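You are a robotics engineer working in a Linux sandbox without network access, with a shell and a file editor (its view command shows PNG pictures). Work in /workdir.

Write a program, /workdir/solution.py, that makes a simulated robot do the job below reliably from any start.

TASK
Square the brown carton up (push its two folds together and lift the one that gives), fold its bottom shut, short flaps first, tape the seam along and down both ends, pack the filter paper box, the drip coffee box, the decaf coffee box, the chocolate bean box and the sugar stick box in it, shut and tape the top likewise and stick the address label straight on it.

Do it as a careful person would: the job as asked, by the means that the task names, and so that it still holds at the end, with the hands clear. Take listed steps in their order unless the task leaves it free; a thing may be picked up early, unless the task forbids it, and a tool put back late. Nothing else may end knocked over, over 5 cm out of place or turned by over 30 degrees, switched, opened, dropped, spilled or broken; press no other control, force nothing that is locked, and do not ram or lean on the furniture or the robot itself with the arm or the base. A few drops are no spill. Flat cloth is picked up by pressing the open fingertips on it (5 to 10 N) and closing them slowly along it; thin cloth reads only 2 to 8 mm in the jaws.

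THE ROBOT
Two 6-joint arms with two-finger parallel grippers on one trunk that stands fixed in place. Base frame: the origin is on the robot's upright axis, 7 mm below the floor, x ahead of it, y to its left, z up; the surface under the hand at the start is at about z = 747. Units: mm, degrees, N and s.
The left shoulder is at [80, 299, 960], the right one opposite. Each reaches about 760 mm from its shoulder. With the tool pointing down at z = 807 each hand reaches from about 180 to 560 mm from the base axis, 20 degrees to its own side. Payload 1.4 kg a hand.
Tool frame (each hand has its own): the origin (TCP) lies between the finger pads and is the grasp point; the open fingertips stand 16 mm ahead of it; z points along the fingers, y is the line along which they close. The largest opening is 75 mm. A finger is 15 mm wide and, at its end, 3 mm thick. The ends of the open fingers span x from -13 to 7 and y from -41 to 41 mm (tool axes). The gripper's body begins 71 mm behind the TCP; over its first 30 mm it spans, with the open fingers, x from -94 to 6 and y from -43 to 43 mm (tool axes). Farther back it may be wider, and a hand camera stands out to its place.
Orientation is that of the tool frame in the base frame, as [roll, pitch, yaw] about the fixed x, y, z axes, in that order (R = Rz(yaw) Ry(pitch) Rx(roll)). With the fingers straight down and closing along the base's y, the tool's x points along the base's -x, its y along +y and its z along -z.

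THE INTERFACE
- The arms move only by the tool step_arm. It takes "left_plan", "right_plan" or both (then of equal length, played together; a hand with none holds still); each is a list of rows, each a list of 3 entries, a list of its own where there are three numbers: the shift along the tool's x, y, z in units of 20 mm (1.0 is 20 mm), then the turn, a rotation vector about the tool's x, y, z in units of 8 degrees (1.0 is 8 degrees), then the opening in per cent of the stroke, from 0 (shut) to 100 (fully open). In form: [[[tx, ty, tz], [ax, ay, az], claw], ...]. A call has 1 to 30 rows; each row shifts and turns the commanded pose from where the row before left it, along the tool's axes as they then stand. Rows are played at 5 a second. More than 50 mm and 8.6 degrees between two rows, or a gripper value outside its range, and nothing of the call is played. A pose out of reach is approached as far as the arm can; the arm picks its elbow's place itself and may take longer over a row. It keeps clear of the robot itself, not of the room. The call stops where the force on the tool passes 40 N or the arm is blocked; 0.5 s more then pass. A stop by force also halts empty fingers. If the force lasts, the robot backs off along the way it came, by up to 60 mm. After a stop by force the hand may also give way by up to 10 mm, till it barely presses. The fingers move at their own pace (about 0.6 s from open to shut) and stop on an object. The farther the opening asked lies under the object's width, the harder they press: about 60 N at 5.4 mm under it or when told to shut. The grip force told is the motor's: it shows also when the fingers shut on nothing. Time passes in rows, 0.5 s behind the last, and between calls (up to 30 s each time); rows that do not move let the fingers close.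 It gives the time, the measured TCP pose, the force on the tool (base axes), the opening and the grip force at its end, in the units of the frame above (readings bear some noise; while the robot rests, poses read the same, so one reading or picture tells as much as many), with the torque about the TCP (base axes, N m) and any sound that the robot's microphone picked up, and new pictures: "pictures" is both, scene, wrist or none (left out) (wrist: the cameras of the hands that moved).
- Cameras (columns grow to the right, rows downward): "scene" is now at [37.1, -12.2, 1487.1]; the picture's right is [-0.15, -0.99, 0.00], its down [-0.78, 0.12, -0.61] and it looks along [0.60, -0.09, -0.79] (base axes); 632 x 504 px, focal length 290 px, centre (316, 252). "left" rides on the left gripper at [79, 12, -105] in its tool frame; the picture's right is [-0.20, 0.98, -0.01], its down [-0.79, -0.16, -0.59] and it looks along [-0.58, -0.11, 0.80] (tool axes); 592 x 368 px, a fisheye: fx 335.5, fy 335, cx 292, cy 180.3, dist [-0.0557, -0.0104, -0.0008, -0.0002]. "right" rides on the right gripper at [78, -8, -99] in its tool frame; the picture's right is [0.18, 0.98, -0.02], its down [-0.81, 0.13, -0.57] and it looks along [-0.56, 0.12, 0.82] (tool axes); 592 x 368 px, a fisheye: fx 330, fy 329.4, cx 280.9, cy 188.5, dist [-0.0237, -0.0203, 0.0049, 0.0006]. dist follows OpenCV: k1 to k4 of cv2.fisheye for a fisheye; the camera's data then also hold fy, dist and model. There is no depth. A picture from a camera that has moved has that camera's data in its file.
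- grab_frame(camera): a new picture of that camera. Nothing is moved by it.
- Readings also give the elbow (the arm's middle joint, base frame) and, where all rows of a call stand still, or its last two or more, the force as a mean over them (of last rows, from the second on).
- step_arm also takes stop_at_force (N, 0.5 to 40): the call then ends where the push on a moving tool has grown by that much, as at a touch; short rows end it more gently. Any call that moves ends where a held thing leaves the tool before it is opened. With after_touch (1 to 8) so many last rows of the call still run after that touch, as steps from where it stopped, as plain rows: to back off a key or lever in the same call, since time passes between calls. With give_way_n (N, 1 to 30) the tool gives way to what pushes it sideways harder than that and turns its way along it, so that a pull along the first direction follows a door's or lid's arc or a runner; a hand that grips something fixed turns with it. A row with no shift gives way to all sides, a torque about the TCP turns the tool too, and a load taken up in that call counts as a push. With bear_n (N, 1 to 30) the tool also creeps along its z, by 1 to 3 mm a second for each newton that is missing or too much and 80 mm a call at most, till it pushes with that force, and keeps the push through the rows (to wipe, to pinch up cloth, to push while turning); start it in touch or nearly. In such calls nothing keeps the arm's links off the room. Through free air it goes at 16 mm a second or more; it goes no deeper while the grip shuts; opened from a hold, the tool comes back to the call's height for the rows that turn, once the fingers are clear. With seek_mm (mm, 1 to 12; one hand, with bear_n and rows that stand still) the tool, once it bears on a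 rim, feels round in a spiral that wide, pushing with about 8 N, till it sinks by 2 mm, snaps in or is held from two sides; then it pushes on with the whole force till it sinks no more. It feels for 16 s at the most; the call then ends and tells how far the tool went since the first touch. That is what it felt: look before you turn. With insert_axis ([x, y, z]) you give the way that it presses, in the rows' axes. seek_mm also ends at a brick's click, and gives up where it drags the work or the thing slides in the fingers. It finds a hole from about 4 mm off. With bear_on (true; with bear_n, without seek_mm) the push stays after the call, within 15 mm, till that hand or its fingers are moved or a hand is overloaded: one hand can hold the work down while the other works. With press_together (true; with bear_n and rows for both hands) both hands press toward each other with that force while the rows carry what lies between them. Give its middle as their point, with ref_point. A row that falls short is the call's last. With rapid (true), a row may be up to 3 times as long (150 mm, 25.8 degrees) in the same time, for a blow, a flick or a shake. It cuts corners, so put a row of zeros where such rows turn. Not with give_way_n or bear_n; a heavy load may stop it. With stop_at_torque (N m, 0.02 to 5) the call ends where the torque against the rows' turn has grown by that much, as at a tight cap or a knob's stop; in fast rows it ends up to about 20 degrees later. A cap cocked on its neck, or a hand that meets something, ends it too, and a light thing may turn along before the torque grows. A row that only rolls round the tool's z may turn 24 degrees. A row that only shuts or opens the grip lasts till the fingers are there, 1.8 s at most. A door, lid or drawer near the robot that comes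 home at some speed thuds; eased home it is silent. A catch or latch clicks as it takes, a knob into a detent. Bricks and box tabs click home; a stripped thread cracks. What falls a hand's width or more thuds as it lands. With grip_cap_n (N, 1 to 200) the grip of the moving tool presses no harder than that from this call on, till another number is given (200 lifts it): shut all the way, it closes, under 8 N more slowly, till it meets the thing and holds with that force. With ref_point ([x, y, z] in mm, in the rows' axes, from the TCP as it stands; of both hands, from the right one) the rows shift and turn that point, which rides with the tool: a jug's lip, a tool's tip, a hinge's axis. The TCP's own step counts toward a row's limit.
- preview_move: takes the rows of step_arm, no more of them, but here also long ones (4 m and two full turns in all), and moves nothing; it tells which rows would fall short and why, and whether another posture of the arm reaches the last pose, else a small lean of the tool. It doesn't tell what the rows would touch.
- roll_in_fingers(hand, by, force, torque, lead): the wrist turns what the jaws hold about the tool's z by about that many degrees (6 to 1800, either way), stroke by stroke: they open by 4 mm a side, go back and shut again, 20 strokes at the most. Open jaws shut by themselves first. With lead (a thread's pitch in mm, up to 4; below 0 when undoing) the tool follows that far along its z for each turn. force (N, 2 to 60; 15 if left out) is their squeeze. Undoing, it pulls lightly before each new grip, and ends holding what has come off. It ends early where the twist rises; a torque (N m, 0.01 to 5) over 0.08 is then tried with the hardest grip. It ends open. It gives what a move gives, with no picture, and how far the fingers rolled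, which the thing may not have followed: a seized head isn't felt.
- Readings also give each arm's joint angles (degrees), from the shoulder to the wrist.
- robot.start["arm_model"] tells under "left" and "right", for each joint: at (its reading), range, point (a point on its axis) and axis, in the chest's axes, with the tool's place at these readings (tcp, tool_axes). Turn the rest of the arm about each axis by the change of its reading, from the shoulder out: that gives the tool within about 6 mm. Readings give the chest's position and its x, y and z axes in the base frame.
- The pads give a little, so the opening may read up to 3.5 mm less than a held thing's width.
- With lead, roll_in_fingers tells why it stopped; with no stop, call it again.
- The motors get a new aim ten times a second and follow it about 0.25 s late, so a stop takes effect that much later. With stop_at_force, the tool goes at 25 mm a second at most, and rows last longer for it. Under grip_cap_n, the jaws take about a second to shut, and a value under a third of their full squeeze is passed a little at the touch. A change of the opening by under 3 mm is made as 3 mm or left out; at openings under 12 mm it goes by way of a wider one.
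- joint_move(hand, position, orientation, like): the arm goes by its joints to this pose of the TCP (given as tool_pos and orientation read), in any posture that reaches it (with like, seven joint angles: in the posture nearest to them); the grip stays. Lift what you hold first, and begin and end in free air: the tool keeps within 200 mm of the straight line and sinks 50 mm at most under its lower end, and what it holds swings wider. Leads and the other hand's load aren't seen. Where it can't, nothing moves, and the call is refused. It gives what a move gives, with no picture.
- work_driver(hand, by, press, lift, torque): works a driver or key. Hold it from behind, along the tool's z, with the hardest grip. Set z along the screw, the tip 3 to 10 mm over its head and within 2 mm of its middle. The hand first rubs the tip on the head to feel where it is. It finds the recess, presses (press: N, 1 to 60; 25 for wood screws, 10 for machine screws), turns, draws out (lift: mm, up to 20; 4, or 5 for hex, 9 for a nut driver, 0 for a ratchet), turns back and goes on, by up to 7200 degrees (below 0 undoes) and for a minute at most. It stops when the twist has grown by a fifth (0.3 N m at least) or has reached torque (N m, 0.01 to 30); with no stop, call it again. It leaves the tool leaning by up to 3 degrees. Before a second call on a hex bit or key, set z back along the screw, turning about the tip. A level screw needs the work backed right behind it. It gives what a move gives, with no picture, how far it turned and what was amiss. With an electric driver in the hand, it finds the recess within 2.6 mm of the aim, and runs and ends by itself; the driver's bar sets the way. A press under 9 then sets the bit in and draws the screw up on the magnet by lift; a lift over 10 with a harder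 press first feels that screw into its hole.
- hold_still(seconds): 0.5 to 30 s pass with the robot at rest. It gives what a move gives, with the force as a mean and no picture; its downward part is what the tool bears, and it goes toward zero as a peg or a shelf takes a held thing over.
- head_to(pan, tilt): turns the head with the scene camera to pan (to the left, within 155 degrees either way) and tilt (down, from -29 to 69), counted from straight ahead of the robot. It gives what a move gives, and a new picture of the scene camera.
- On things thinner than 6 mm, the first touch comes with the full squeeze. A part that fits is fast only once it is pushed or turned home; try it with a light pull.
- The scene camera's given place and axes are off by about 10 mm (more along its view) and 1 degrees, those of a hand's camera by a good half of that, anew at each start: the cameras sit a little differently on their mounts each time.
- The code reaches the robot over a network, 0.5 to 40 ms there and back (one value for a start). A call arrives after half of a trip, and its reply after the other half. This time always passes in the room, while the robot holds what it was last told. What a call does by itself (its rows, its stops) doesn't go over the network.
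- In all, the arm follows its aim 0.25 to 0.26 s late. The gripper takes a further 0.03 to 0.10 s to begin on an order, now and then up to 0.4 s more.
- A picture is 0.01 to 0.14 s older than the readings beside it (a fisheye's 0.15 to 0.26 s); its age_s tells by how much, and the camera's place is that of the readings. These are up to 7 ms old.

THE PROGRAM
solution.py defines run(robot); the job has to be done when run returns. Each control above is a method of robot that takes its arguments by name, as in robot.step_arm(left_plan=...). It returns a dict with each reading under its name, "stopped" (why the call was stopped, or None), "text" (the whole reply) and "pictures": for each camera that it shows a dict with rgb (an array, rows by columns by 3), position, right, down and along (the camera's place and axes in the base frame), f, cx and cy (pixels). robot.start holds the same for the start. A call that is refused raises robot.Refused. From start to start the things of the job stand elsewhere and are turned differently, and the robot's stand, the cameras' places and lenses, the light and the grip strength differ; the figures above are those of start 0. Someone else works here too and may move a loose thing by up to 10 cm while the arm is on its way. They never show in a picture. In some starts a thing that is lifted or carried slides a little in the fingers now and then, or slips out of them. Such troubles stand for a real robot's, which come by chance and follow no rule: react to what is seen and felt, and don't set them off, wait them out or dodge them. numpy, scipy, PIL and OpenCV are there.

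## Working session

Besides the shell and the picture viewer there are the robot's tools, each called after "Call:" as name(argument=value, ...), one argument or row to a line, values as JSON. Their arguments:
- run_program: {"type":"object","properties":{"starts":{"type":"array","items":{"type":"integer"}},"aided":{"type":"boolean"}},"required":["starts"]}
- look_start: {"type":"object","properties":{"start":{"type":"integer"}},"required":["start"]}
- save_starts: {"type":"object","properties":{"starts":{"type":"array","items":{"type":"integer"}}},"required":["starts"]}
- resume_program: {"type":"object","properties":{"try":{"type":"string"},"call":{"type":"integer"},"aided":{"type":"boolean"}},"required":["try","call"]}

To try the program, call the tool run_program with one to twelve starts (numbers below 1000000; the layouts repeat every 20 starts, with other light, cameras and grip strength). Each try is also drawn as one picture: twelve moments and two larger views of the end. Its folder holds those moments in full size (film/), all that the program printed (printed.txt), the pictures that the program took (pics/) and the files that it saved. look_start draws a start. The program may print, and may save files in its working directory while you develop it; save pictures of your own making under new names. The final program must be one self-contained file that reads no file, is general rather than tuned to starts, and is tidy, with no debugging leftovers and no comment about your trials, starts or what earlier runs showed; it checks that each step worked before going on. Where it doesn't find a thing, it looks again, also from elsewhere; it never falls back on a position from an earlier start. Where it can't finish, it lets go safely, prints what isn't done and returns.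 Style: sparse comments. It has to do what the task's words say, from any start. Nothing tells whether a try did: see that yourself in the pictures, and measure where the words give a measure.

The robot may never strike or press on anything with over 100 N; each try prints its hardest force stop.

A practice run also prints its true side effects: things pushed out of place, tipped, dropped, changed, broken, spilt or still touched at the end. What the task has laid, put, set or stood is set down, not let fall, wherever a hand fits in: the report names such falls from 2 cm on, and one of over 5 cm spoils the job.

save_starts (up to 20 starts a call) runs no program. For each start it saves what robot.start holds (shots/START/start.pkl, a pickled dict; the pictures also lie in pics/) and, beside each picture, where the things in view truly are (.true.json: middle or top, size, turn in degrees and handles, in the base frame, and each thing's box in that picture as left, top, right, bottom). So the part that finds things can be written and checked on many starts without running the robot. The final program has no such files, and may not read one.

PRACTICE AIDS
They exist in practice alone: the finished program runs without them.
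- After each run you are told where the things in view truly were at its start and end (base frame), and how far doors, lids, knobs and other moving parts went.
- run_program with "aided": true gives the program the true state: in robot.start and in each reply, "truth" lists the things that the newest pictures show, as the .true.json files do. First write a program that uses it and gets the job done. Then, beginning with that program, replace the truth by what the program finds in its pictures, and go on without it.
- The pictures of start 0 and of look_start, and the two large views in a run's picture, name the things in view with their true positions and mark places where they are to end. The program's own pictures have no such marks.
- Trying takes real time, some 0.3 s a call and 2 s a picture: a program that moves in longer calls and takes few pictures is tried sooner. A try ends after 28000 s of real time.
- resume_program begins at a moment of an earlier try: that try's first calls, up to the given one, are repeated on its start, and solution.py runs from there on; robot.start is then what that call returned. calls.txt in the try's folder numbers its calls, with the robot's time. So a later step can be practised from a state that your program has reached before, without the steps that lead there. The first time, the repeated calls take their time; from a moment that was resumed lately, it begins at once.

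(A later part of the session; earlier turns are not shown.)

Call:
run_program(
  starts=[868,869,870,871,872,873,874,875,876,877,878,879],
)

```text
start 868: the program ran to its end; ended at 1681 s after 798 calls; force stops 0; side effects: none; picture: runs/109_start868/film.png
truly, at the start (base frame, mm): filter paper box middle [657.0, -17.0, 762.0], turned 79.0 degrees; brown carton inside top [455.0, 143.0, 826.0], turned -115.0 degrees; drip coffee box middle [442.0, 455.0, 768.0], turned -165.0 degrees; decaf coffee box middle [717.0, 367.0, 768.0], turned -49.0 degrees; chocolate bean box middle [690.0, 193.0, 765.0], turned 107.0 degrees; sugar stick box middle [381.0, 359.0, 763.0], turned 69.0 degrees; address label middle [367.0, -433.0, 823.0], turned -115.0 degrees; brown carton left bottom flap middle [433.0, 192.0, 756.0], turned to 0.0 degrees (shut 90.0, open 0.0); label feeder middle [397.0, -447.0, 785.0], turned -115.0 degrees; brown carton front bottom flap middle [415.0, 161.0, 750.0], turned to 0.0 degrees (shut 90.0, open 0.0); brown carton back bottom flap middle [353.0, 25.0, 759.0], turned to 0.0 degrees (shut 90.0, open 0.0); brown carton left wall middle [511.0, 156.0, 756.0], turned to 2.0 degrees (shut 90.0, open 0.0); brown carton right bottom flap middle [341.0, -8.0, 752.0], turned to -0.0 degrees (shut 90.0, open 0.0); red tape gun middle [463.0, -267.0, 777.0], turned -16.0 degrees; brown carton back wall middle [433.0, -12.0, 759.0], turned to 178.0 degrees (shut 90.0, open 0.0); brown carton left top flap middle [588.0, 121.0, 756.0], turned to 0.0 degrees (shut 90.0, open 0.0)
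truly, at the end (base frame, mm): address label middle [455.0, 103.0, 853.0], turned -6.0 degrees; label feeder middle [397.0, -447.0, 785.0], turned -115.0 degrees; roast sample tin middle [422.0, -752.0, 779.0], turned -92.0 degrees; red tape gun middle [470.0, -267.0, 777.0], turned -14.0 degrees
truly, parts that move: brown carton left bottom flap turns from 90 (shut) to 0 (open) degrees: 0 at the start, 0 to 165.4 on the way, 89.9 at the end; brown carton front bottom flap turns from 90 (shut) to 0 (open) degrees: 0 at the start, -4.6 to 90.6 on the way, 90 at the end; brown carton back bottom flap turns from 90 (shut) to 0 (open) degrees: 0 at the start, -1.4 to 90.7 on the way, 90 at the end; brown carton left wall turns from 90 (shut) to 0 (open) degrees: 2 at the start, 2 to 135 on the way, 91 at the end; brown carton right bottom flap turns from 90 (shut) to 0 (open) degrees: -0 at the start, -0 to 168.8 on the way, 89.7 at the end; brown carton back wall turns from 90 (shut) to 0 (open) degrees: 178 at the start, 45 to 178 on the way, 89 at the end; brown carton left top flap turns from 90 (shut) to 0 (open) degrees: 0 at the start, 0 to 110.9 on the way, 90 at the end; brown carton right wall turns from 90 (shut) to 0 (open) degrees: 2 at the start, 2 to 135 on the way, 91 at the end
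Trouble: the tape gun is not where it was.
The carton is packed, taped and labelled.

start 869: the program ran to its end; ended at 1566 s after 766 calls; force stops 0; side effects: none; picture: runs/109_start869/film.png
truly, at the start (base frame, mm): brown carton middle [363.0, 143.0, 738.0], turned -99.0 degrees; filter paper box middle [401.0, 447.0, 750.0], turned -178.0 degrees; brown carton inside top [319.0, 150.0, 815.0], turned -99.0 degrees; drip coffee box middle [312.0, 530.0, 756.0], turned -75.0 degrees; decaf coffee box middle [257.0, 357.0, 756.0], turned -156.0 degrees; chocolate bean box middle [587.0, 394.0, 753.0], turned 56.0 degrees; sugar stick box middle [446.0, 344.0, 751.0], turned -65.0 degrees; address label middle [416.0, -350.0, 811.0], turned -72.0 degrees; label feeder middle [447.0, -339.0, 774.0], turned -72.0 degrees; brown carton left bottom flap middle [285.0, 191.0, 745.0], turned to 0.0 degrees (shut 90.0, open 0.0); red tape gun middle [469.0, -160.0, 765.0], turned -4.0 degrees; brown carton front bottom flap middle [275.0, 157.0, 738.0], turned to 0.0 degrees (shut 90.0, open 0.0); brown carton left wall middle [369.0, 178.0, 745.0], turned to 2.0 degrees (shut 90.0, open 0.0); brown carton right wall middle [334.0, -40.0, 741.0], turned to 2.0 degrees (shut 90.0, open 0.0); brown carton right top flap middle [418.0, -53.0, 741.0], turned to -0.0 degrees (shut 90.0, open 0.0); roast sample tin middle [405.0, -665.0, 767.0], turned -87.0 degrees
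truly, at the end (base frame, mm): address label middle [459.0, 101.0, 841.0], turned -3.0 degrees; roast sample tin middle [405.0, -665.0, 767.0], turned -87.0 degrees; label feeder middle [448.0, -340.0, 774.0], turned -72.0 degrees; roast sample tin middle [409.0, -740.0, 767.0], turned -87.0 degrees; riser knob middle [495.0, -656.0, 745.0], turned -87.0 degrees; brown carton left top flap middle [490.0, 179.0, 836.0], turned to 90.0 degrees (shut 90.0, open 0.0); slate coaster middle [311.0, 827.0, 740.0], turned -36.0 degrees; riser knob middle [498.0, -709.0, 745.0], turned -87.0 degrees; roast sample tin middle [413.0, -815.0, 767.0], turned -87.0 degrees
truly, parts that move: brown carton left bottom flap turns from 90 (shut) to 0 (open) degrees: 0 at the start, 0 to 167 on the way, 89.9 at the end; brown carton front bottom flap turns from 90 (shut) to 0 (open) degrees: 0 at the start, -4.4 to 90.6 on the way, 90.1 at the end; brown carton left wall turns from 90 (shut) to 0 (open) degrees: 2 at the start, 2 to 105.3 on the way, 91.1 at the end; brown carton right wall turns from 90 (shut) to 0 (open) degrees: 2 at the start, 2 to 135 on the way, 91.1 at the end; brown carton right top flap turns from 90 (shut) to 0 (open) degrees: -0 at the start, -0.5 to 105.8 on the way, 90 at the end; brown carton right bottom flap turns from 90 (shut) to 0 (open) degrees: -0 at the start, -0 to 169 on the way, 89.7 at the end; brown carton back wall turns from 90 (shut) to 0 (open) degrees: 178 at the start, 45 to 178 on the way, 88.9 at the end; brown carton left top flap turns from 90 (shut) to 0 (open) degrees: 0 at the start, 0 to 110.6 on the way, 90 at the end
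The carton is packed, taped and labelled.

start 870: the program ran to its end; ended at 1709 s after 830 calls; force stops 0; side effects: none; picture: runs/109_start870/film.png
truly, at the start (base frame, mm): brown carton middle [391.0, 27.0, 734.0], turned -94.0 degrees; filter paper box middle [277.0, 240.0, 746.0], turned 21.0 degrees; brown carton inside top [347.0, 30.0, 810.0], turned -94.0 degrees; drip coffee box middle [318.0, 398.0, 752.0], turned 101.0 degrees; decaf coffee box middle [520.0, 273.0, 752.0], turned -7.0 degrees; chocolate bean box middle [475.0, 165.0, 749.0], turned -22.0 degrees; sugar stick box middle [514.0, 363.0, 747.0], turned 55.0 degrees; address label middle [320.0, -512.0, 807.0], turned -88.0 degrees; label feeder middle [353.0, -510.0, 769.0], turned -88.0 degrees; red tape gun middle [348.0, -298.0, 761.0], turned -3.0 degrees; brown carton left bottom flap middle [309.0, 68.0, 740.0], turned to 0.0 degrees (shut 90.0, open 0.0); brown carton left wall middle [394.0, 62.0, 740.0], turned to 2.0 degrees (shut 90.0, open 0.0); brown carton front bottom flap middle [303.0, 34.0, 734.0], turned to 0.0 degrees (shut 90.0, open 0.0); brown carton left top flap middle [479.0, 55.0, 740.0], turned to 0.0 degrees (shut 90.0, open 0.0); brown carton right wall middle [377.0, -158.0, 736.0], turned to 2.0 degrees (shut 90.0, open 0.0); brown carton front top flap middle [480.0, 20.0, 734.0], turned to 0.0 degrees (shut 90.0, open 0.0)
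truly, at the end (base frame, mm): address label middle [460.0, 95.0, 837.0], turned -6.0 degrees; label feeder middle [353.0, -510.0, 769.0], turned -88.0 degrees; red tape gun middle [382.0, -297.0, 761.0], turned -1.0 degrees; slate coaster middle [395.0, 657.0, 736.0], turned -47.0 degrees; roast sample tin middle [231.0, -794.0, 763.0], turned -96.0 degrees; riser knob middle [321.0, -800.0, 741.0], turned -96.0 degrees; riser post middle [404.0, -816.0, 793.0], turned -96.0 degrees; roast sample tin middle [223.0, -869.0, 763.0], turned -96.0 degrees
truly, parts that move: brown carton left bottom flap turns from 90 (shut) to 0 (open) degrees: 0 at the start, 0 to 165.1 on the way, 89.9 at the end; brown carton left wall turns from 90 (shut) to 0 (open) degrees: 2 at the start, 2 to 135 on the way, 91 at the end; brown carton front bottom flap turns from 90 (shut) to 0 (open) degrees: 0 at the start, -5.1 to 90.6 on the way, 90.1 at the end; brown carton left top flap turns from 90 (shut) to 0 (open) degrees: 0 at the start, 0 to 109 on the way, 90 at the end; brown carton right wall turns from 90 (shut) to 0 (open) degrees: 2 at the start, 2 to 135 on the way, 91 at the end; brown carton front top flap turns from 90 (shut) to 0 (open) degrees: 0 at the start, -0.1 to 90.3 on the way, 90.2 at the end; brown carton right top flap turns from 90 (shut) to 0 (open) degrees: -0 at the start, -0.9 to 105.9 on the way, 89.9 at the end; brown carton right bottom flap turns from 90 (shut) to 0 (open) degrees: -0 at the start, -0 to 168 on the way, 89.7 at the end
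Trouble: stopped in row 1 (left hand): the held thing left the tool; the commanded pose is now the measured one.
The carton is packed, taped and labelled.

start 871: the program ran to its end; ended at 1597 s after 791 calls; force stops 0; side effects: none; picture: runs/109_start871/film.png
truly, at the start (base frame, mm): brown carton middle [444.0, 29.0, 747.0], turned -73.0 degrees; filter paper box middle [346.0, 245.0, 760.0], turned -111.0 degrees; brown carton inside top [401.0, 16.0, 824.0], turned -73.0 degrees; drip coffee box middle [657.0, 179.0, 766.0], turned -15.0 degrees; decaf coffee box middle [597.0, 368.0, 766.0], turned -159.0 degrees; chocolate bean box middle [489.0, 391.0, 763.0], turned 97.0 degrees; sugar stick box middle [518.0, 215.0, 761.0], turned 179.0 degrees; address label middle [537.0, -470.0, 821.0], turned -102.0 degrees; brown carton left wall middle [434.0, 62.0, 754.0], turned to 2.0 degrees (shut 90.0, open 0.0); red tape gun middle [493.0, -291.0, 775.0], turned 3.0 degrees; brown carton left top flap middle [515.0, 87.0, 754.0], turned to 0.0 degrees (shut 90.0, open 0.0); brown carton left bottom flap middle [352.0, 37.0, 754.0], turned to 0.0 degrees (shut 90.0, open 0.0); label feeder middle [570.0, -477.0, 783.0], turned -102.0 degrees; brown carton right bottom flap middle [417.0, -173.0, 750.0], turned to -0.0 degrees (shut 90.0, open 0.0); brown carton front top flap middle [529.0, 55.0, 747.0], turned to 0.0 degrees (shut 90.0, open 0.0); brown carton front bottom flap middle [359.0, 2.0, 747.0], turned to 0.0 degrees (shut 90.0, open 0.0)
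truly, at the end (base frame, mm): address label middle [459.0, 98.0, 850.0], turned -2.0 degrees; slate coaster middle [421.0, 711.0, 750.0], turned -52.0 degrees; label feeder middle [570.0, -477.0, 783.0], turned -102.0 degrees; roast sample tin middle [396.0, -780.0, 777.0], turned -92.0 degrees; red tape gun middle [493.0, -288.0, 775.0], turned 3.0 degrees; brown carton left top flap middle [491.0, 180.0, 845.0], turned to 90.0 degrees (shut 90.0, open 0.0)
truly, parts that move: brown carton left wall turns from 90 (shut) to 0 (open) degrees: 2 at the start, 2 to 135 on the way, 91.1 at the end; brown carton left top flap turns from 90 (shut) to 0 (open) degrees: 0 at the start, 0 to 111.8 on the way, 90 at the end; brown carton left bottom flap turns from 90 (shut) to 0 (open) degrees: 0 at the start, 0 to 168.1 on the way, 89.9 at the end; brown carton right bottom flap turns from 90 (shut) to 0 (open) degrees: -0 at the start, -0 to 169 on the way, 89.7 at the end; brown carton front top flap turns from 90 (shut) to 0 (open) degrees: 0 at the start, -1.2 to 90.3 on the way, 90.2 at the end; brown carton front bottom flap turns from 90 (shut) to 0 (open) degrees: 0 at the start, -0.8 to 90.6 on the way, 90.1 at the end; brown carton back bottom flap turns from 90 (shut) to 0 (open) degrees: 0 at the start, -1.5 to 90.6 on the way, 90.1 at the end; brown carton back wall turns from 90 (shut) to 0 (open) degrees: 178 at the start, 45 to 178 on the way, 88.9 at the end
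The carton is packed, taped and labelled.

start 872: the program ran to its end; ended at 1659 s after 801 calls; force stops 0; side effects: none; picture: runs/109_start872/film.png
truly, at the start (base frame, mm): brown carton middle [280.0, 79.0, 744.0], turned -79.0 degrees; filter paper box middle [360.0, 432.0, 756.0], turned 28.0 degrees; brown carton inside top [236.0, 70.0, 820.0], turned -79.0 degrees; drip coffee box middle [377.0, 313.0, 762.0], turned -94.0 degrees; decaf coffee box middle [478.0, 166.0, 762.0], turned 111.0 degrees; chocolate bean box middle [286.0, 245.0, 759.0], turned -6.0 degrees; sugar stick box middle [580.0, 259.0, 757.0], turned -60.0 degrees; address label middle [305.0, -480.0, 817.0], turned -111.0 degrees; brown carton back wall middle [310.0, -68.0, 753.0], turned to 178.0 degrees (shut 90.0, open 0.0); brown carton back bottom flap middle [223.0, -86.0, 753.0], turned to 0.0 degrees (shut 90.0, open 0.0); brown carton front bottom flap middle [193.0, 61.0, 744.0], turned to 0.0 degrees (shut 90.0, open 0.0); brown carton back top flap middle [397.0, -51.0, 753.0], turned to 0.0 degrees (shut 90.0, open 0.0); brown carton left wall middle [273.0, 113.0, 750.0], turned to 2.0 degrees (shut 90.0, open 0.0); brown carton left top flap middle [356.0, 130.0, 750.0], turned to 0.0 degrees (shut 90.0, open 0.0); brown carton left bottom flap middle [190.0, 96.0, 750.0], turned to 0.0 degrees (shut 90.0, open 0.0); brown carton front top flap middle [367.0, 96.0, 744.0], turned to 0.0 degrees (shut 90.0, open 0.0)
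truly, at the end (base frame, mm): address label middle [464.0, 99.0, 847.0], turned -4.0 degrees; label feeder middle [336.0, -492.0, 779.0], turned -111.0 degrees; red tape gun middle [383.0, -291.0, 771.0], turned -13.0 degrees; slate coaster middle [361.0, 719.0, 746.0], turned -28.0 degrees; roast sample tin middle [292.0, -781.0, 773.0], turned -94.0 degrees; riser knob middle [382.0, -782.0, 751.0], turned -94.0 degrees; brown carton left top flap middle [496.0, 178.0, 841.0], turned to 89.9 degrees (shut 90.0, open 0.0); roast sample tin middle [287.0, -856.0, 773.0], turned -94.0 degrees
truly, parts that move: brown carton back wall turns from 90 (shut) to 0 (open) degrees: 178 at the start, 45 to 178 on the way, 88.9 at the end; brown carton back bottom flap turns from 90 (shut) to 0 (open) degrees: 0 at the start, -1.4 to 90.6 on the way, 90.1 at the end; brown carton front bottom flap turns from 90 (shut) to 0 (open) degrees: 0 at the start, -3.5 to 90.6 on the way, 90.1 at the end; brown carton back top flap turns from 90 (shut) to 0 (open) degrees: 0 at the start, 0 to 90.3 on the way, 90.2 at the end; brown carton left wall turns from 90 (shut) to 0 (open) degrees: 2 at the start, 2 to 135 on the way, 91.1 at the end; brown carton left top flap turns from 90 (shut) to 0 (open) degrees: 0 at the start, 0 to 108.8 on the way, 89.9 at the end; brown carton left bottom flap turns from 90 (shut) to 0 (open) degrees: 0 at the start, 0 to 166.7 on the way, 90 at the end; brown carton front top flap turns from 90 (shut) to 0 (open) degrees: 0 at the start, -0.3 to 90.3 on the way, 90.2 at the end
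Trouble: the decaf coffee box is not where it was.
Trouble: stopped in row 6 (left hand): the held thing left the tool; the commanded pose is now the measured one.
The carton is packed, taped and labelled.

start 873: the program ran to its end; ended at 1591 s after 786 calls; force stops 0; side effects: none; picture: runs/109_start873/film.png
truly, at the start (base frame, mm): brown carton middle [428.0, 175.0, 740.0], turned -72.0 degrees; filter paper box middle [425.0, 499.0, 752.0], turned -152.0 degrees; brown carton inside top [385.0, 161.0, 816.0], turned -72.0 degrees; drip coffee box middle [292.0, 434.0, 758.0], turned -10.0 degrees; decaf coffee box middle [433.0, 380.0, 758.0], turned 36.0 degrees; chocolate bean box middle [568.0, 323.0, 755.0], turned 143.0 degrees; sugar stick box middle [235.0, 265.0, 753.0], turned 68.0 degrees; address label middle [380.0, -372.0, 813.0], turned -72.0 degrees; brown carton back bottom flap middle [390.0, 5.0, 749.0], turned to 0.0 degrees (shut 90.0, open 0.0); brown carton front bottom flap middle [343.0, 148.0, 740.0], turned to 0.0 degrees (shut 90.0, open 0.0); brown carton left bottom flap middle [336.0, 182.0, 746.0], turned to 0.0 degrees (shut 90.0, open 0.0); brown carton left wall middle [417.0, 208.0, 746.0], turned to 2.0 degrees (shut 90.0, open 0.0); brown carton left top flap middle [498.0, 235.0, 746.0], turned to 0.0 degrees (shut 90.0, open 0.0); brown carton back wall middle [474.0, 33.0, 749.0], turned to 178.0 degrees (shut 90.0, open 0.0); brown carton front top flap middle [512.0, 203.0, 740.0], turned to 0.0 degrees (shut 90.0, open 0.0); brown carton back top flap middle [559.0, 60.0, 749.0], turned to 0.0 degrees (shut 90.0, open 0.0)
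truly, at the end (base frame, mm): address label middle [461.0, 99.0, 843.0], turned -3.0 degrees; label feeder middle [412.0, -362.0, 775.0], turned -72.0 degrees; roast sample tin middle [416.0, -670.0, 769.0], turned -86.0 degrees; roast sample tin middle [421.0, -745.0, 769.0], turned -86.0 degrees; riser knob middle [506.0, -660.0, 747.0], turned -86.0 degrees; brown carton left top flap middle [490.0, 178.0, 837.0], turned to 89.9 degrees (shut 90.0, open 0.0); slate coaster middle [364.0, 815.0, 742.0], turned -13.0 degrees
truly, parts that move: brown carton back bottom flap turns from 90 (shut) to 0 (open) degrees: 0 at the start, -1.4 to 90.6 on the way, 90.1 at the end; brown carton front bottom flap turns from 90 (shut) to 0 (open) degrees: 0 at the start, -4.6 to 90.6 on the way, 90.1 at the end; brown carton left bottom flap turns from 90 (shut) to 0 (open) degrees: 0 at the start, 0 to 165.2 on the way, 90 at the end; brown carton left wall turns from 90 (shut) to 0 (open) degrees: 2 at the start, 2 to 135 on the way, 91.1 at the end; brown carton left top flap turns from 90 (shut) to 0 (open) degrees: 0 at the start, 0 to 110 on the way, 89.9 at the end; brown carton back wall turns from 90 (shut) to 0 (open) degrees: 178 at the start, 45 to 178 on the way, 88.9 at the end; brown carton front top flap turns from 90 (shut) to 0 (open) degrees: 0 at the start, -0.6 to 90.3 on the way, 90.2 at the end; brown carton back top flap turns from 90 (shut) to 0 (open) degrees: 0 at the start, 0 to 90.3 on the way, 90.3 at the end
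Trouble: the chocolate bean box is not where it was.
The carton is packed, taped and labelled.

start 874: the program ran to its end; ended at 1679 s after 815 calls; force stops 0; side effects: none; picture: runs/109_start874/film.png
truly, at the start (base frame, mm): filter paper box middle [623.0, 397.0, 756.0], turned -27.0 degrees; brown carton inside top [477.0, 124.0, 820.0], turned -91.0 degrees; drip coffee box middle [528.0, 298.0, 762.0], turned -19.0 degrees; decaf coffee box middle [510.0, 453.0, 762.0], turned -164.0 degrees; chocolate bean box middle [700.0, 189.0, 759.0], turned 25.0 degrees; sugar stick box middle [405.0, 401.0, 757.0], turned 147.0 degrees; address label middle [482.0, -361.0, 817.0], turned -91.0 degrees; brown carton back bottom flap middle [431.0, -25.0, 753.0], turned to 0.0 degrees (shut 90.0, open 0.0); brown carton right bottom flap middle [434.0, -60.0, 746.0], turned to -0.0 degrees (shut 90.0, open 0.0); brown carton left bottom flap middle [438.0, 160.0, 750.0], turned to 0.0 degrees (shut 90.0, open 0.0); brown carton front bottom flap middle [433.0, 125.0, 744.0], turned to 0.0 degrees (shut 90.0, open 0.0); brown carton back wall middle [519.0, -26.0, 753.0], turned to 178.0 degrees (shut 90.0, open 0.0); brown carton left wall middle [523.0, 159.0, 750.0], turned to 2.0 degrees (shut 90.0, open 0.0); brown carton left top flap middle [608.0, 157.0, 750.0], turned to 0.0 degrees (shut 90.0, open 0.0); brown carton back top flap middle [608.0, -28.0, 753.0], turned to 0.0 degrees (shut 90.0, open 0.0); red tape gun middle [553.0, -222.0, 771.0], turned 9.0 degrees
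truly, at the end (base frame, mm): address label middle [464.0, 99.0, 847.0], turned -4.0 degrees; label feeder middle [515.0, -362.0, 779.0], turned -91.0 degrees; roast sample tin middle [473.0, -700.0, 773.0], turned -91.0 degrees; roast sample tin middle [471.0, -775.0, 773.0], turned -91.0 degrees; brown carton left top flap middle [494.0, 177.0, 841.0], turned to 90.0 degrees (shut 90.0, open 0.0)
truly, parts that move: brown carton back bottom flap turns from 90 (shut) to 0 (open) degrees: 0 at the start, -1.4 to 90.7 on the way, 90.1 at the end; brown carton right bottom flap turns from 90 (shut) to 0 (open) degrees: -0 at the start, -0 to 168.7 on the way, 89.8 at the end; brown carton left bottom flap turns from 90 (shut) to 0 (open) degrees: 0 at the start, 0 to 164.1 on the way, 90 at the end; brown carton front bottom flap turns from 90 (shut) to 0 (open) degrees: 0 at the start, -4.7 to 90.6 on the way, 90.1 at the end; brown carton back wall turns from 90 (shut) to 0 (open) degrees: 178 at the start, 45 to 178 on the way, 88.9 at the end; brown carton left wall turns from 90 (shut) to 0 (open) degrees: 2 at the start, 2 to 135 on the way, 91.1 at the end; brown carton left top flap turns from 90 (shut) to 0 (open) degrees: 0 at the start, 0 to 111.1 on the way, 90 at the end; brown carton back top flap turns from 90 (shut) to 0 (open) degrees: 0 at the start, 0 to 90.3 on the way, 90.3 at the end
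Trouble: stopped in row 4 (left hand): the held thing left the tool; the commanded pose is now the measured one.
The carton is packed, taped and labelled.

start 875: the program ran to its end; ended at 1652 s after 786 calls; force stops 0; side effects: none; picture: runs/109_start875/film.png
truly, at the start (base frame, mm): brown carton middle [404.0, 87.0, 745.0], turned -77.0 degrees; filter paper box middle [512.0, 451.0, 757.0], turned -61.0 degrees; brown carton inside top [360.0, 77.0, 821.0], turned -77.0 degrees; drip coffee box middle [732.0, 356.0, 763.0], turned -79.0 degrees; decaf coffee box middle [548.0, 263.0, 763.0], turned 20.0 degrees; chocolate bean box middle [644.0, 258.0, 760.0], turned 92.0 degrees; sugar stick box middle [351.0, 238.0, 758.0], turned 174.0 degrees; address label middle [441.0, -405.0, 818.0], turned -101.0 degrees; brown carton back bottom flap middle [351.0, -79.0, 754.0], turned to 0.0 degrees (shut 90.0, open 0.0); brown carton front bottom flap middle [317.0, 67.0, 745.0], turned to 0.0 degrees (shut 90.0, open 0.0); brown carton left bottom flap middle [313.0, 102.0, 751.0], turned to 0.0 degrees (shut 90.0, open 0.0); brown carton back wall middle [438.0, -59.0, 754.0], turned to 178.0 degrees (shut 90.0, open 0.0); brown carton left wall middle [396.0, 121.0, 751.0], turned to 2.0 degrees (shut 90.0, open 0.0); brown carton left top flap middle [479.0, 140.0, 751.0], turned to 0.0 degrees (shut 90.0, open 0.0); brown carton back top flap middle [524.0, -39.0, 754.0], turned to 0.0 degrees (shut 90.0, open 0.0); brown carton front top flap middle [490.0, 107.0, 745.0], turned to 0.0 degrees (shut 90.0, open 0.0)
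truly, at the end (base frame, mm): address label middle [462.0, 99.0, 848.0], turned -4.0 degrees; label feeder middle [474.0, -412.0, 780.0], turned -101.0 degrees; roast sample tin middle [452.0, -718.0, 774.0], turned -90.0 degrees; brown carton left top flap middle [492.0, 176.0, 842.0], turned to 90.0 degrees (shut 90.0, open 0.0)
truly, parts that move: brown carton back bottom flap turns from 90 (shut) to 0 (open) degrees: 0 at the start, -1.8 to 90.6 on the way, 90.1 at the end; brown carton front bottom flap turns from 90 (shut) to 0 (open) degrees: 0 at the start, -4.1 to 90.6 on the way, 90.1 at the end; brown carton left bottom flap turns from 90 (shut) to 0 (open) degrees: 0 at the start, 0 to 165.4 on the way, 89.9 at the end; brown carton back wall turns from 90 (shut) to 0 (open) degrees: 178 at the start, 45 to 178 on the way, 88.9 at the end; brown carton left wall turns from 90 (shut) to 0 (open) degrees: 2 at the start, 2 to 135 on the way, 91.1 at the end; brown carton left top flap turns from 90 (shut) to 0 (open) degrees: 0 at the start, 0 to 110.8 on the way, 90 at the end; brown carton back top flap turns from 90 (shut) to 0 (open) degrees: 0 at the start, -0.1 to 90.3 on the way, 90.3 at the end; brown carton front top flap turns from 90 (shut) to 0 (open) degrees: 0 at the start, -0.2 to 90.3 on the way, 90.2 at the end
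The carton is packed, taped and labelled.

start 876: the program ran to its end; ended at 1652 s after 806 calls; force stops 0; side effects: none; picture: runs/109_start876/film.png
truly, at the start (base frame, mm): filter paper box middle [467.0, 252.0, 755.0], turned -142.0 degrees; brown carton inside top [470.0, 82.0, 820.0], turned -101.0 degrees; drip coffee box middle [695.0, 86.0, 761.0], turned -82.0 degrees; decaf coffee box middle [611.0, 336.0, 761.0], turned 14.0 degrees; chocolate bean box middle [472.0, 468.0, 758.0], turned -146.0 degrees; sugar stick box middle [672.0, 237.0, 756.0], turned 15.0 degrees; address label middle [592.0, -439.0, 816.0], turned -75.0 degrees; brown carton back bottom flap middle [399.0, -57.0, 752.0], turned to 0.0 degrees (shut 90.0, open 0.0); brown carton left bottom flap middle [436.0, 124.0, 749.0], turned to 0.0 degrees (shut 90.0, open 0.0); brown carton back wall middle [486.0, -73.0, 752.0], turned to 178.0 degrees (shut 90.0, open 0.0); brown carton front bottom flap middle [426.0, 90.0, 743.0], turned to 0.0 degrees (shut 90.0, open 0.0); brown carton left wall middle [520.0, 109.0, 749.0], turned to 2.0 degrees (shut 90.0, open 0.0); red tape gun middle [492.0, -253.0, 770.0], turned -7.0 degrees; brown carton back top flap middle [574.0, -90.0, 752.0], turned to 0.0 degrees (shut 90.0, open 0.0); brown carton left top flap middle [603.0, 93.0, 749.0], turned to 0.0 degrees (shut 90.0, open 0.0); brown carton front top flap middle [601.0, 58.0, 743.0], turned to 0.0 degrees (shut 90.0, open 0.0)
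truly, at the end (base frame, mm): address label middle [461.0, 101.0, 846.0], turned -4.0 degrees; roast sample tin middle [471.0, -737.0, 772.0], turned -90.0 degrees; red tape gun middle [495.0, -251.0, 770.0], turned -4.0 degrees
truly, parts that move: brown carton back bottom flap turns from 90 (shut) to 0 (open) degrees: 0 at the start, -1.4 to 90.9 on the way, 90.1 at the end; brown carton left bottom flap turns from 90 (shut) to 0 (open) degrees: 0 at the start, 0 to 163.9 on the way, 89.9 at the end; brown carton back wall turns from 90 (shut) to 0 (open) degrees: 178 at the start, 45 to 178 on the way, 89 at the end; brown carton front bottom flap turns from 90 (shut) to 0 (open) degrees: 0 at the start, -4.8 to 90.8 on the way, 90.1 at the end; brown carton left wall turns from 90 (shut) to 0 (open) degrees: 2 at the start, 2 to 135 on the way, 92.4 at the end; brown carton back top flap turns from 90 (shut) to 0 (open) degrees: 0 at the start, -0.3 to 90.3 on the way, 90.2 at the end; brown carton left top flap turns from 90 (shut) to 0 (open) degrees: 0 at the start, 0 to 111.2 on the way, 89.9 at the end; brown carton front top flap turns from 90 (shut) to 0 (open) degrees: 0 at the start, -0.1 to 90.3 on the way, 90.2 at the end
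Trouble: stopped in row 4 (left hand): the held thing left the tool; the commanded pose is now the measured one.
The carton is packed, taped and labelled.

start 877: the program ran to its end; ended at 1634 s after 784 calls; force stops 0; side effects: none; picture: runs/109_start877/film.png
truly, at the start (base frame, mm): brown carton middle [359.0, 160.0, 750.0], turned -91.0 degrees; filter paper box middle [316.0, 493.0, 762.0], turned -42.0 degrees; brown carton inside top [314.0, 160.0, 826.0], turned -91.0 degrees; drip coffee box middle [563.0, 357.0, 768.0], turned -92.0 degrees; decaf coffee box middle [559.0, 493.0, 768.0], turned -62.0 degrees; chocolate bean box middle [406.0, 351.0, 765.0], turned 61.0 degrees; sugar stick box middle [265.0, 384.0, 763.0], turned 64.0 degrees; address label middle [473.0, -351.0, 823.0], turned -102.0 degrees; brown carton back bottom flap middle [269.0, 11.0, 759.0], turned to 0.0 degrees (shut 90.0, open 0.0); brown carton back wall middle [358.0, 10.0, 759.0], turned to 178.0 degrees (shut 90.0, open 0.0); brown carton front bottom flap middle [270.0, 160.0, 750.0], turned to 0.0 degrees (shut 90.0, open 0.0); brown carton left bottom flap middle [274.0, 196.0, 756.0], turned to 0.0 degrees (shut 90.0, open 0.0); brown carton back top flap middle [446.0, 9.0, 759.0], turned to 0.0 degrees (shut 90.0, open 0.0); brown carton left wall middle [359.0, 195.0, 756.0], turned to 2.0 degrees (shut 90.0, open 0.0); brown carton front top flap middle [448.0, 159.0, 750.0], turned to 0.0 degrees (shut 90.0, open 0.0); brown carton left top flap middle [444.0, 194.0, 756.0], turned to 0.0 degrees (shut 90.0, open 0.0)
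truly, at the end (base frame, mm): address label middle [461.0, 96.0, 853.0], turned -3.0 degrees; roast sample tin middle [384.0, -679.0, 779.0], turned -89.0 degrees; label feeder middle [505.0, -358.0, 785.0], turned -102.0 degrees; roast sample tin middle [386.0, -754.0, 779.0], turned -89.0 degrees; riser knob middle [474.0, -673.0, 757.0], turned -89.0 degrees; riser knob middle [475.0, -726.0, 757.0], turned -89.0 degrees; riser post middle [559.0, -678.0, 809.0], turned -89.0 degrees; brown carton left top flap middle [491.0, 175.0, 847.0], turned to 90.0 degrees (shut 90.0, open 0.0); roast sample tin middle [388.0, -829.0, 779.0], turned -89.0 degrees
truly, parts that move: brown carton back bottom flap turns from 90 (shut) to 0 (open) degrees: 0 at the start, -1.4 to 90.7 on the way, 90.1 at the end; brown carton back wall turns from 90 (shut) to 0 (open) degrees: 178 at the start, 45 to 178 on the way, 89 at the end; brown carton front bottom flap turns from 90 (shut) to 0 (open) degrees: 0 at the start, -4.4 to 90.7 on the way, 90.1 at the end; brown carton left bottom flap turns from 90 (shut) to 0 (open) degrees: 0 at the start, 0 to 165.7 on the way, 89.9 at the end; brown carton back top flap turns from 90 (shut) to 0 (open) degrees: 0 at the start, 0 to 90.3 on the way, 90.3 at the end; brown carton left wall turns from 90 (shut) to 0 (open) degrees: 2 at the start, 2 to 107.7 on the way, 91 at the end; brown carton front top flap turns from 90 (shut) to 0 (open) degrees: 0 at the start, 0 to 90.3 on the way, 90.2 at the end; brown carton left top flap turns from 90 (shut) to 0 (open) degrees: 0 at the start, 0 to 110.4 on the way, 90 at the end
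The carton is packed, taped and labelled.

start 878: the program ran to its end; ended at 1599 s after 785 calls; force stops 0; side effects: none; picture: runs/109_start878/film.png
truly, at the start (base frame, mm): brown carton middle [433.0, 101.0, 747.0], turned -99.0 degrees; filter paper box middle [270.0, 292.0, 760.0], turned -4.0 degrees; brown carton inside top [389.0, 108.0, 824.0], turned -99.0 degrees; drip coffee box middle [602.0, 326.0, 766.0], turned -34.0 degrees; decaf coffee box middle [404.0, 416.0, 766.0], turned -22.0 degrees; chocolate bean box middle [243.0, 151.0, 763.0], turned -4.0 degrees; sugar stick box middle [464.0, 303.0, 761.0], turned 2.0 degrees; address label middle [332.0, -408.0, 821.0], turned -88.0 degrees; brown carton back bottom flap middle [322.0, -33.0, 757.0], turned to 0.0 degrees (shut 90.0, open 0.0); brown carton right bottom flap middle [320.0, -68.0, 750.0], turned to -0.0 degrees (shut 90.0, open 0.0); brown carton back wall middle [409.0, -47.0, 757.0], turned to 178.0 degrees (shut 90.0, open 0.0); brown carton front bottom flap middle [345.0, 115.0, 747.0], turned to 0.0 degrees (shut 90.0, open 0.0); brown carton left bottom flap middle [355.0, 149.0, 754.0], turned to 0.0 degrees (shut 90.0, open 0.0); red tape gun middle [346.0, -264.0, 775.0], turned 20.0 degrees; brown carton back top flap middle [497.0, -61.0, 757.0], turned to 0.0 degrees (shut 90.0, open 0.0); brown carton left wall middle [439.0, 136.0, 754.0], turned to 2.0 degrees (shut 90.0, open 0.0)
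truly, at the end (base frame, mm): address label middle [466.0, 99.0, 851.0], turned -4.0 degrees; label feeder middle [365.0, -407.0, 783.0], turned -88.0 degrees; roast sample tin middle [331.0, -721.0, 777.0], turned -90.0 degrees; red tape gun middle [353.0, -263.0, 775.0], turned 22.0 degrees; slate coaster middle [295.0, 764.0, 750.0], turned 31.0 degrees; riser knob middle [421.0, -716.0, 755.0], turned -90.0 degrees; roast sample tin middle [332.0, -796.0, 777.0], turned -90.0 degrees; riser post middle [506.0, -723.0, 807.0], turned -90.0 degrees; size sign middle [478.0, 722.0, 781.0], turned -44.0 degrees; riser knob middle [421.0, -769.0, 755.0], turned -90.0 degrees; brown carton left top flap middle [494.0, 178.0, 845.0], turned to 90.0 degrees (shut 90.0, open 0.0); riser post middle [506.0, -771.0, 807.0], turned -90.0 degrees
truly, parts that move: brown carton back bottom flap turns from 90 (shut) to 0 (open) degrees: 0 at the start, -1.5 to 90.6 on the way, 90 at the end; brown carton right bottom flap turns from 90 (shut) to 0 (open) degrees: -0 at the start, -0 to 168.7 on the way, 89.7 at the end; brown carton back wall turns from 90 (shut) to 0 (open) degrees: 178 at the start, 45 to 178 on the way, 89 at the end; brown carton front bottom flap turns from 90 (shut) to 0 (open) degrees: 0 at the start, -5 to 90.6 on the way, 90 at the end; brown carton left bottom flap turns from 90 (shut) to 0 (open) degrees: 0 at the start, 0 to 165.9 on the way, 89.9 at the end; brown carton back top flap turns from 90 (shut) to 0 (open) degrees: 0 at the start, -0.1 to 90.3 on the way, 90.3 at the end; brown carton left wall turns from 90 (shut) to 0 (open) degrees: 2 at the start, 2 to 106.4 on the way, 91 at the end; brown carton left top flap turns from 90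 (shut) to 0 (open) degrees: 0 at the start, 0 to 111.1 on the way, 90 at the end
The carton is packed, taped and labelled.

start 879: the program ran to its end; ended at 1644 s after 804 calls; force stops 0; side effects: none; picture: runs/109_start879/film.png
truly, at the start (base frame, mm): brown carton middle [453.0, 51.0, 741.0], turned -79.0 degrees; filter paper box middle [604.0, 338.0, 753.0], turned 106.0 degrees; brown carton inside top [409.0, 42.0, 817.0], turned -79.0 degrees; drip coffee box middle [490.0, 414.0, 759.0], turned -164.0 degrees; decaf coffee box middle [624.0, 152.0, 759.0], turned 144.0 degrees; chocolate bean box middle [452.0, 256.0, 756.0], turned 63.0 degrees; sugar stick box middle [346.0, 280.0, 754.0], turned 2.0 degrees; address label middle [488.0, -471.0, 814.0], turned -81.0 degrees; brown carton front bottom flap middle [366.0, 34.0, 741.0], turned to 0.0 degrees (shut 90.0, open 0.0); brown carton left bottom flap middle [363.0, 69.0, 747.0], turned to 0.0 degrees (shut 90.0, open 0.0); brown carton back bottom flap middle [394.0, -113.0, 750.0], turned to 0.0 degrees (shut 90.0, open 0.0); brown carton left wall middle [447.0, 85.0, 747.0], turned to 2.0 degrees (shut 90.0, open 0.0); brown carton back wall middle [481.0, -96.0, 750.0], turned to 178.0 degrees (shut 90.0, open 0.0); slate coaster middle [328.0, 694.0, 743.0], turned 24.0 degrees; brown carton left top flap middle [530.0, 101.0, 747.0], turned to 0.0 degrees (shut 90.0, open 0.0); brown carton front top flap middle [541.0, 67.0, 741.0], turned to 0.0 degrees (shut 90.0, open 0.0)
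truly, at the end (base frame, mm): address label middle [464.0, 100.0, 844.0], turned -4.0 degrees; slate coaster middle [328.0, 694.0, 743.0], turned 24.0 degrees; label feeder middle [520.0, -465.0, 776.0], turned -81.0 degrees
truly, parts that move: brown carton front bottom flap turns from 90 (shut) to 0 (open) degrees: 0 at the start, -4.6 to 90.6 on the way, 90.1 at the end; brown carton left bottom flap turns from 90 (shut) to 0 (open) degrees: 0 at the start, 0 to 166.1 on the way, 89.9 at the end; brown carton back bottom flap turns from 90 (shut) to 0 (open) degrees: 0 at the start, -1.4 to 90.6 on the way, 90.1 at the end; brown carton left wall turns from 90 (shut) to 0 (open) degrees: 2 at the start, 2 to 135 on the way, 91.1 at the end; brown carton back wall turns from 90 (shut) to 0 (open) degrees: 178 at the start, 45 to 178 on the way, 88.9 at the end; brown carton left top flap turns from 90 (shut) to 0 (open) degrees: 0 at the start, 0 to 110.7 on the way, 90 at the end; brown carton front top flap turns from 90 (shut) to 0 (open) degrees: 0 at the start, -0.6 to 90.3 on the way, 90.2 at the end; brown carton back top flap turns from 90 (shut) to 0 (open) degrees: 0 at the start, 0 to 90.3 on the way, 90.2 at the end
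The carton is packed, taped and labelled.
```

```bash
cd /workdir && python3 ends.py 109; cat ends.py; ls runs/109_start879 runs/109_start879/film
```

```text
import sys,glob
from PIL import Image,ImageDraw
D=sorted(sum([glob.glob('runs/%s*'%a) for a in sys.argv[1:]],[]))
W,H=300,230;n=4
im=Image.new('RGB',(W*n,H*((len(D)+n-1)//n)))
for i,d in enumerate(D):
    f=sorted(glob.glob(d+'/pics/*_scene.png'),key=lambda p:int(p.split('/')[-1].split('_')[0]))[-1]
    a=Image.open(f).crop((180,170,360,308)).resize((W,H),Image.LANCZOS);ImageDraw.Draw(a).text((3,3),d[5:],fill='yellow');im.paste(a,(W*(i%n),H*(i//n)))
im.save('v/a.png')
runs/109_start879:
calls.txt
film
film.png
pics
printed.txt
solution.py

runs/109_start879/film:
00_0s.png
01_329s.png
02_580s.png
03_861s.png
04_1016s.png
05_1128s.png
06_1275s.png
07_1360s.png
08_1499s.png
09_1531s.png
10_1614s.png
11_1644s.png
```

View /workdir/v/a.png

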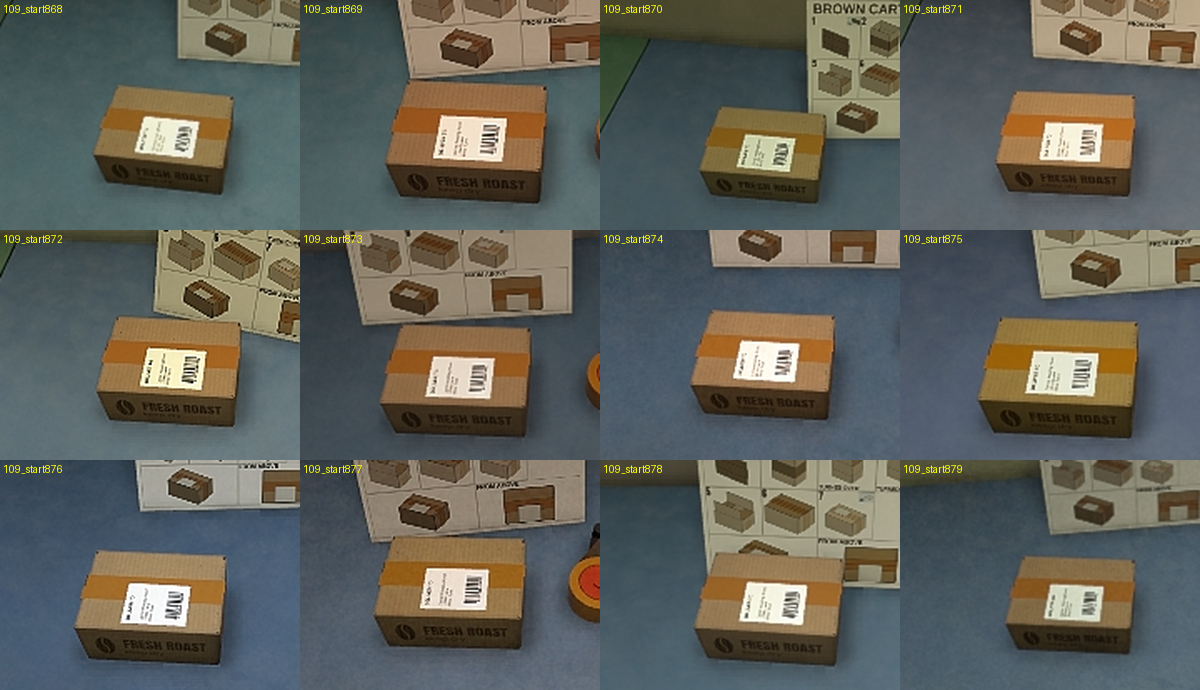

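View /workdir/runs/109_start870/film.png

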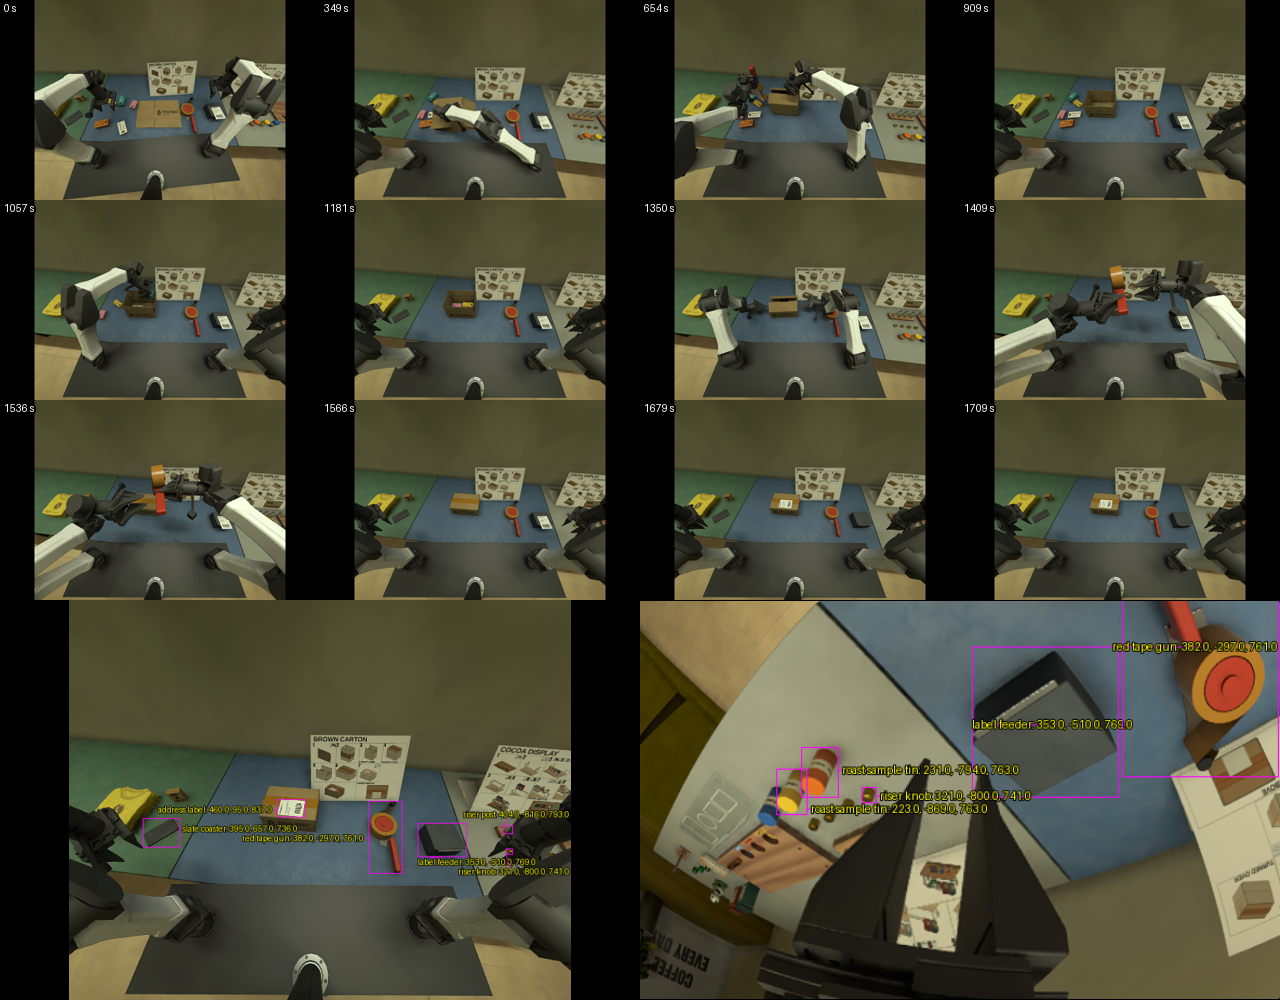

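```bash
cd /workdir && sed -n '/^def seam_is_taped/,/^def [a-z_]*(/p' src/*.py; ls runs/109_start870/pics | grep png | tr '\n' ' ' | sed 's/.png//g; s/scene/s/g; s/left/L/g; s/right/R/g'; sed -n 300,304p runs/109_start870/calls.txt | cut -c1-300
```

```text
def seam_is_taped(cell):
    """Tape is much deeper in colour than the board beside it."""
    rim, view = see_carton(cell).rim, cell.look()
    lines = apply(rim, np.array([[(x, y, 0) for y in range(-96, 97, 6)] for x in (0, -50, 50)]))
    depth = view.sample(lines, np.abs(chroma(view)[0] - view.white[0]))
    return np.mean(depth[0] > 1.7 * np.median(depth[1:])) > 0.95


LONG, WIDE, HIGH, FLAP, BOARD = 227.0, 157.0, 101.0, 76.0, 3.5


class Carton:
    """The squared carton. place: on the table under its middle, y along it; turns: quarter rolls about y;
    flaps: how far the short and long ones are folded, at the bottom and at the top."""

    def __init__(self, place, turns=0, flaps=None, shear=0.0):
        self.place, self.turns, self.shear = place, turns, shear
        self.flaps = np.array([[90 * (turns > 1)] * 2, [0, 0]] if flaps is None else flaps, float)

    def at(self, place, turns=0):
        return Carton(place, self.turns + turns, self.flaps, self.shear)

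    @property
    def ends(self):
        """How far it reaches along its own axis, at the bottom and at the top."""
        return vec(-1, 1) * (HIGH / 2 + np.maximum(FLAP * np.cos(np.radians(self.flaps.min(1))), BOARD))

    @property
    def height(self):
        return (WIDE / 2, HIGH / 2 + FLAP, WIDE / 2, HIGH / 2 + 2)[self.turns]

    @property
    def body(self):
        return self.place @ pose((0, 0, self.height), ry(90 * self.turns + 90))

    @property
    def rim(self):
        return pose(self.body[:3, 3] + (0, 0, HIGH / 2 + 1), self.place[:3, :3])

    @property
    def block(self):
        low, high = self.ends
        return Block(self.body @ pose((0, 0, (low + high) / 2)), (WIDE + 2, LONG + 6, high - low))

    def hinge(self, bearing):
        """The frame of the flap's hinge that lies this way from the middle: x outward, z up."""
        reach, drop = ((WIDE - BOARD) / 2, 0) if bearing % 180 == 0 else ((LONG - BOARD) / 2, 4)
        return self.rim @ pose(rz(bearing) @ vec(reach, 0, -drop), rz(bearing))

    def shaft(self):
        """All that lies outside the open carton's walls and upright flaps."""
        return [Block(self.hinge(a) @ pose((150 - BOARD / 2, 0, FLAP - 100)), (300, 800, 200)) for a in (0, 90, 180, 270)]

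    def parts(self):
        corners = Block(np.eye(4), (WIDE, LONG, HIGH)).corners()
        parts = [corners]
        for end, angles in zip((-1, 1), np.radians(self.flaps)):
            for axis, angle in zip((1, 0), angles):
                for s in (-1, 1):
                    edge = corners[(corners[:, 2] * end > 0) & (corners[:, axis] * s > 0)]
                    parts.append(np.vstack([edge, edge + FLAP * (end * math.cos(angle) * UP - s * math.sin(angle) * np.eye(3)[axis])]))
        skewed = self.body.copy()
        skewed[:3, 0] = skewed[:3, :3] @ rz(self.shear)[:, 0]
        return [apply(skewed, p) for p in parts]

    def lid(self):
        """The faces that look upward."""
        parts, end = self.parts(), self.turns // 2
        if self.turns % 2:
            return parts[3 + 4 * end:5 + 4 * end] * int(self.flaps[end, 1] > 40)
        corners = np.vstack(parts)
        return [corners[corners[:, 2] > corners[:, 2].max() - 5]]


ROLLER, ROLLER_RADIUS = vec(140, -47, 0), 12.0
GUN_WEIGHT, GUN_MIDDLE = 4.6, vec(18, -3, -5)
GUN_BALLS = np.array([[x, -18, 0, 18] for x in range(-140, -20, 25)]
                     + [[31 + 35 * math.cos(a), 12 + 35 * math.sin(a), 0, 32] for a in np.arange(0, 6.28, 0.8)]
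                     + [[110, -30, 0, 28], [140, -47, 15, 14], [140, -47, -15, 14]], float)
GUN_PLATE = np.array([[x, y, -28] for x, y in ((-42, 23), (70, 23), (146, -50), (138, -56), (-41, -34))], float)
# How it can lie on the table: hub up, plate up, and three ways on edge.
GUN_RESTS = [pose((0, 0, z), ry(pitch) @ rx(roll))
             for z, pitch, roll in ((29, 0, 0), (29, 0, 180), (86, 48, -90), (52, -23, -90), (41, -5, 90))]


def gun_blocks(G):
000_L 000_R 000_s 003_s 004_s 005_s 006_s 007_s 008_s 010_L 013_L 015_L 017_L 020_L 022_L 025_L 027_L 029_L 032_L 034_L 038_R 041_R 043_R 045_R 048_R 050_R 053_R 055_R 057_R 060_R 062_R 065_s 066_s 067_s 068_s 069_s 072_L 075_s 078_L 086_L 099_s 101_L 110_L 122_s 124_L 132_L 143_s 144_s 145_s 146_s 148_L 151_s 153_L 161_L 172_s 175_s 183_s 184_s 185_s 186_s 187_s 188_s 189_s 192_s 213_s 216_s 219_s 233_s 236_s 239_s 251_s 254_s 266_s 267_s 270_s 282_s 285_s 309_s 312_s 324_s 325_s 327_R 339_L 340_s 349_R 350_s 355_s 404_R 405_s 413_L 414_s 429_s 430_s 431_s 434_s 447_s 450_s 462_s 463_s 466_s 469_s 481_s 482_s 484_L 494_s 500_s 501_s 502_s 507_L 517_s 534_s 535_s 540_L 549_s 555_s 556_s 561_L 569_s 575_s 576_s 578_L 588_s 590_L 596_s 603_s 606_s 618_s 621_s 632_s 636_s 681_s 684_s 696_s 697_s 699_R 711_L 712_s 722_R 723_s 728_s 776_R 777_s 787_L 788_s 803_s 804_s 805_s 806_s 820_s 837_s 838_s 855_s 856_s 863_s 864_s 300 606.1 s step_arm
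301 608.5 s step_arm
302 610.8 s step_arm
303 615.6 s step_arm
304 616.4 s step_arm
```

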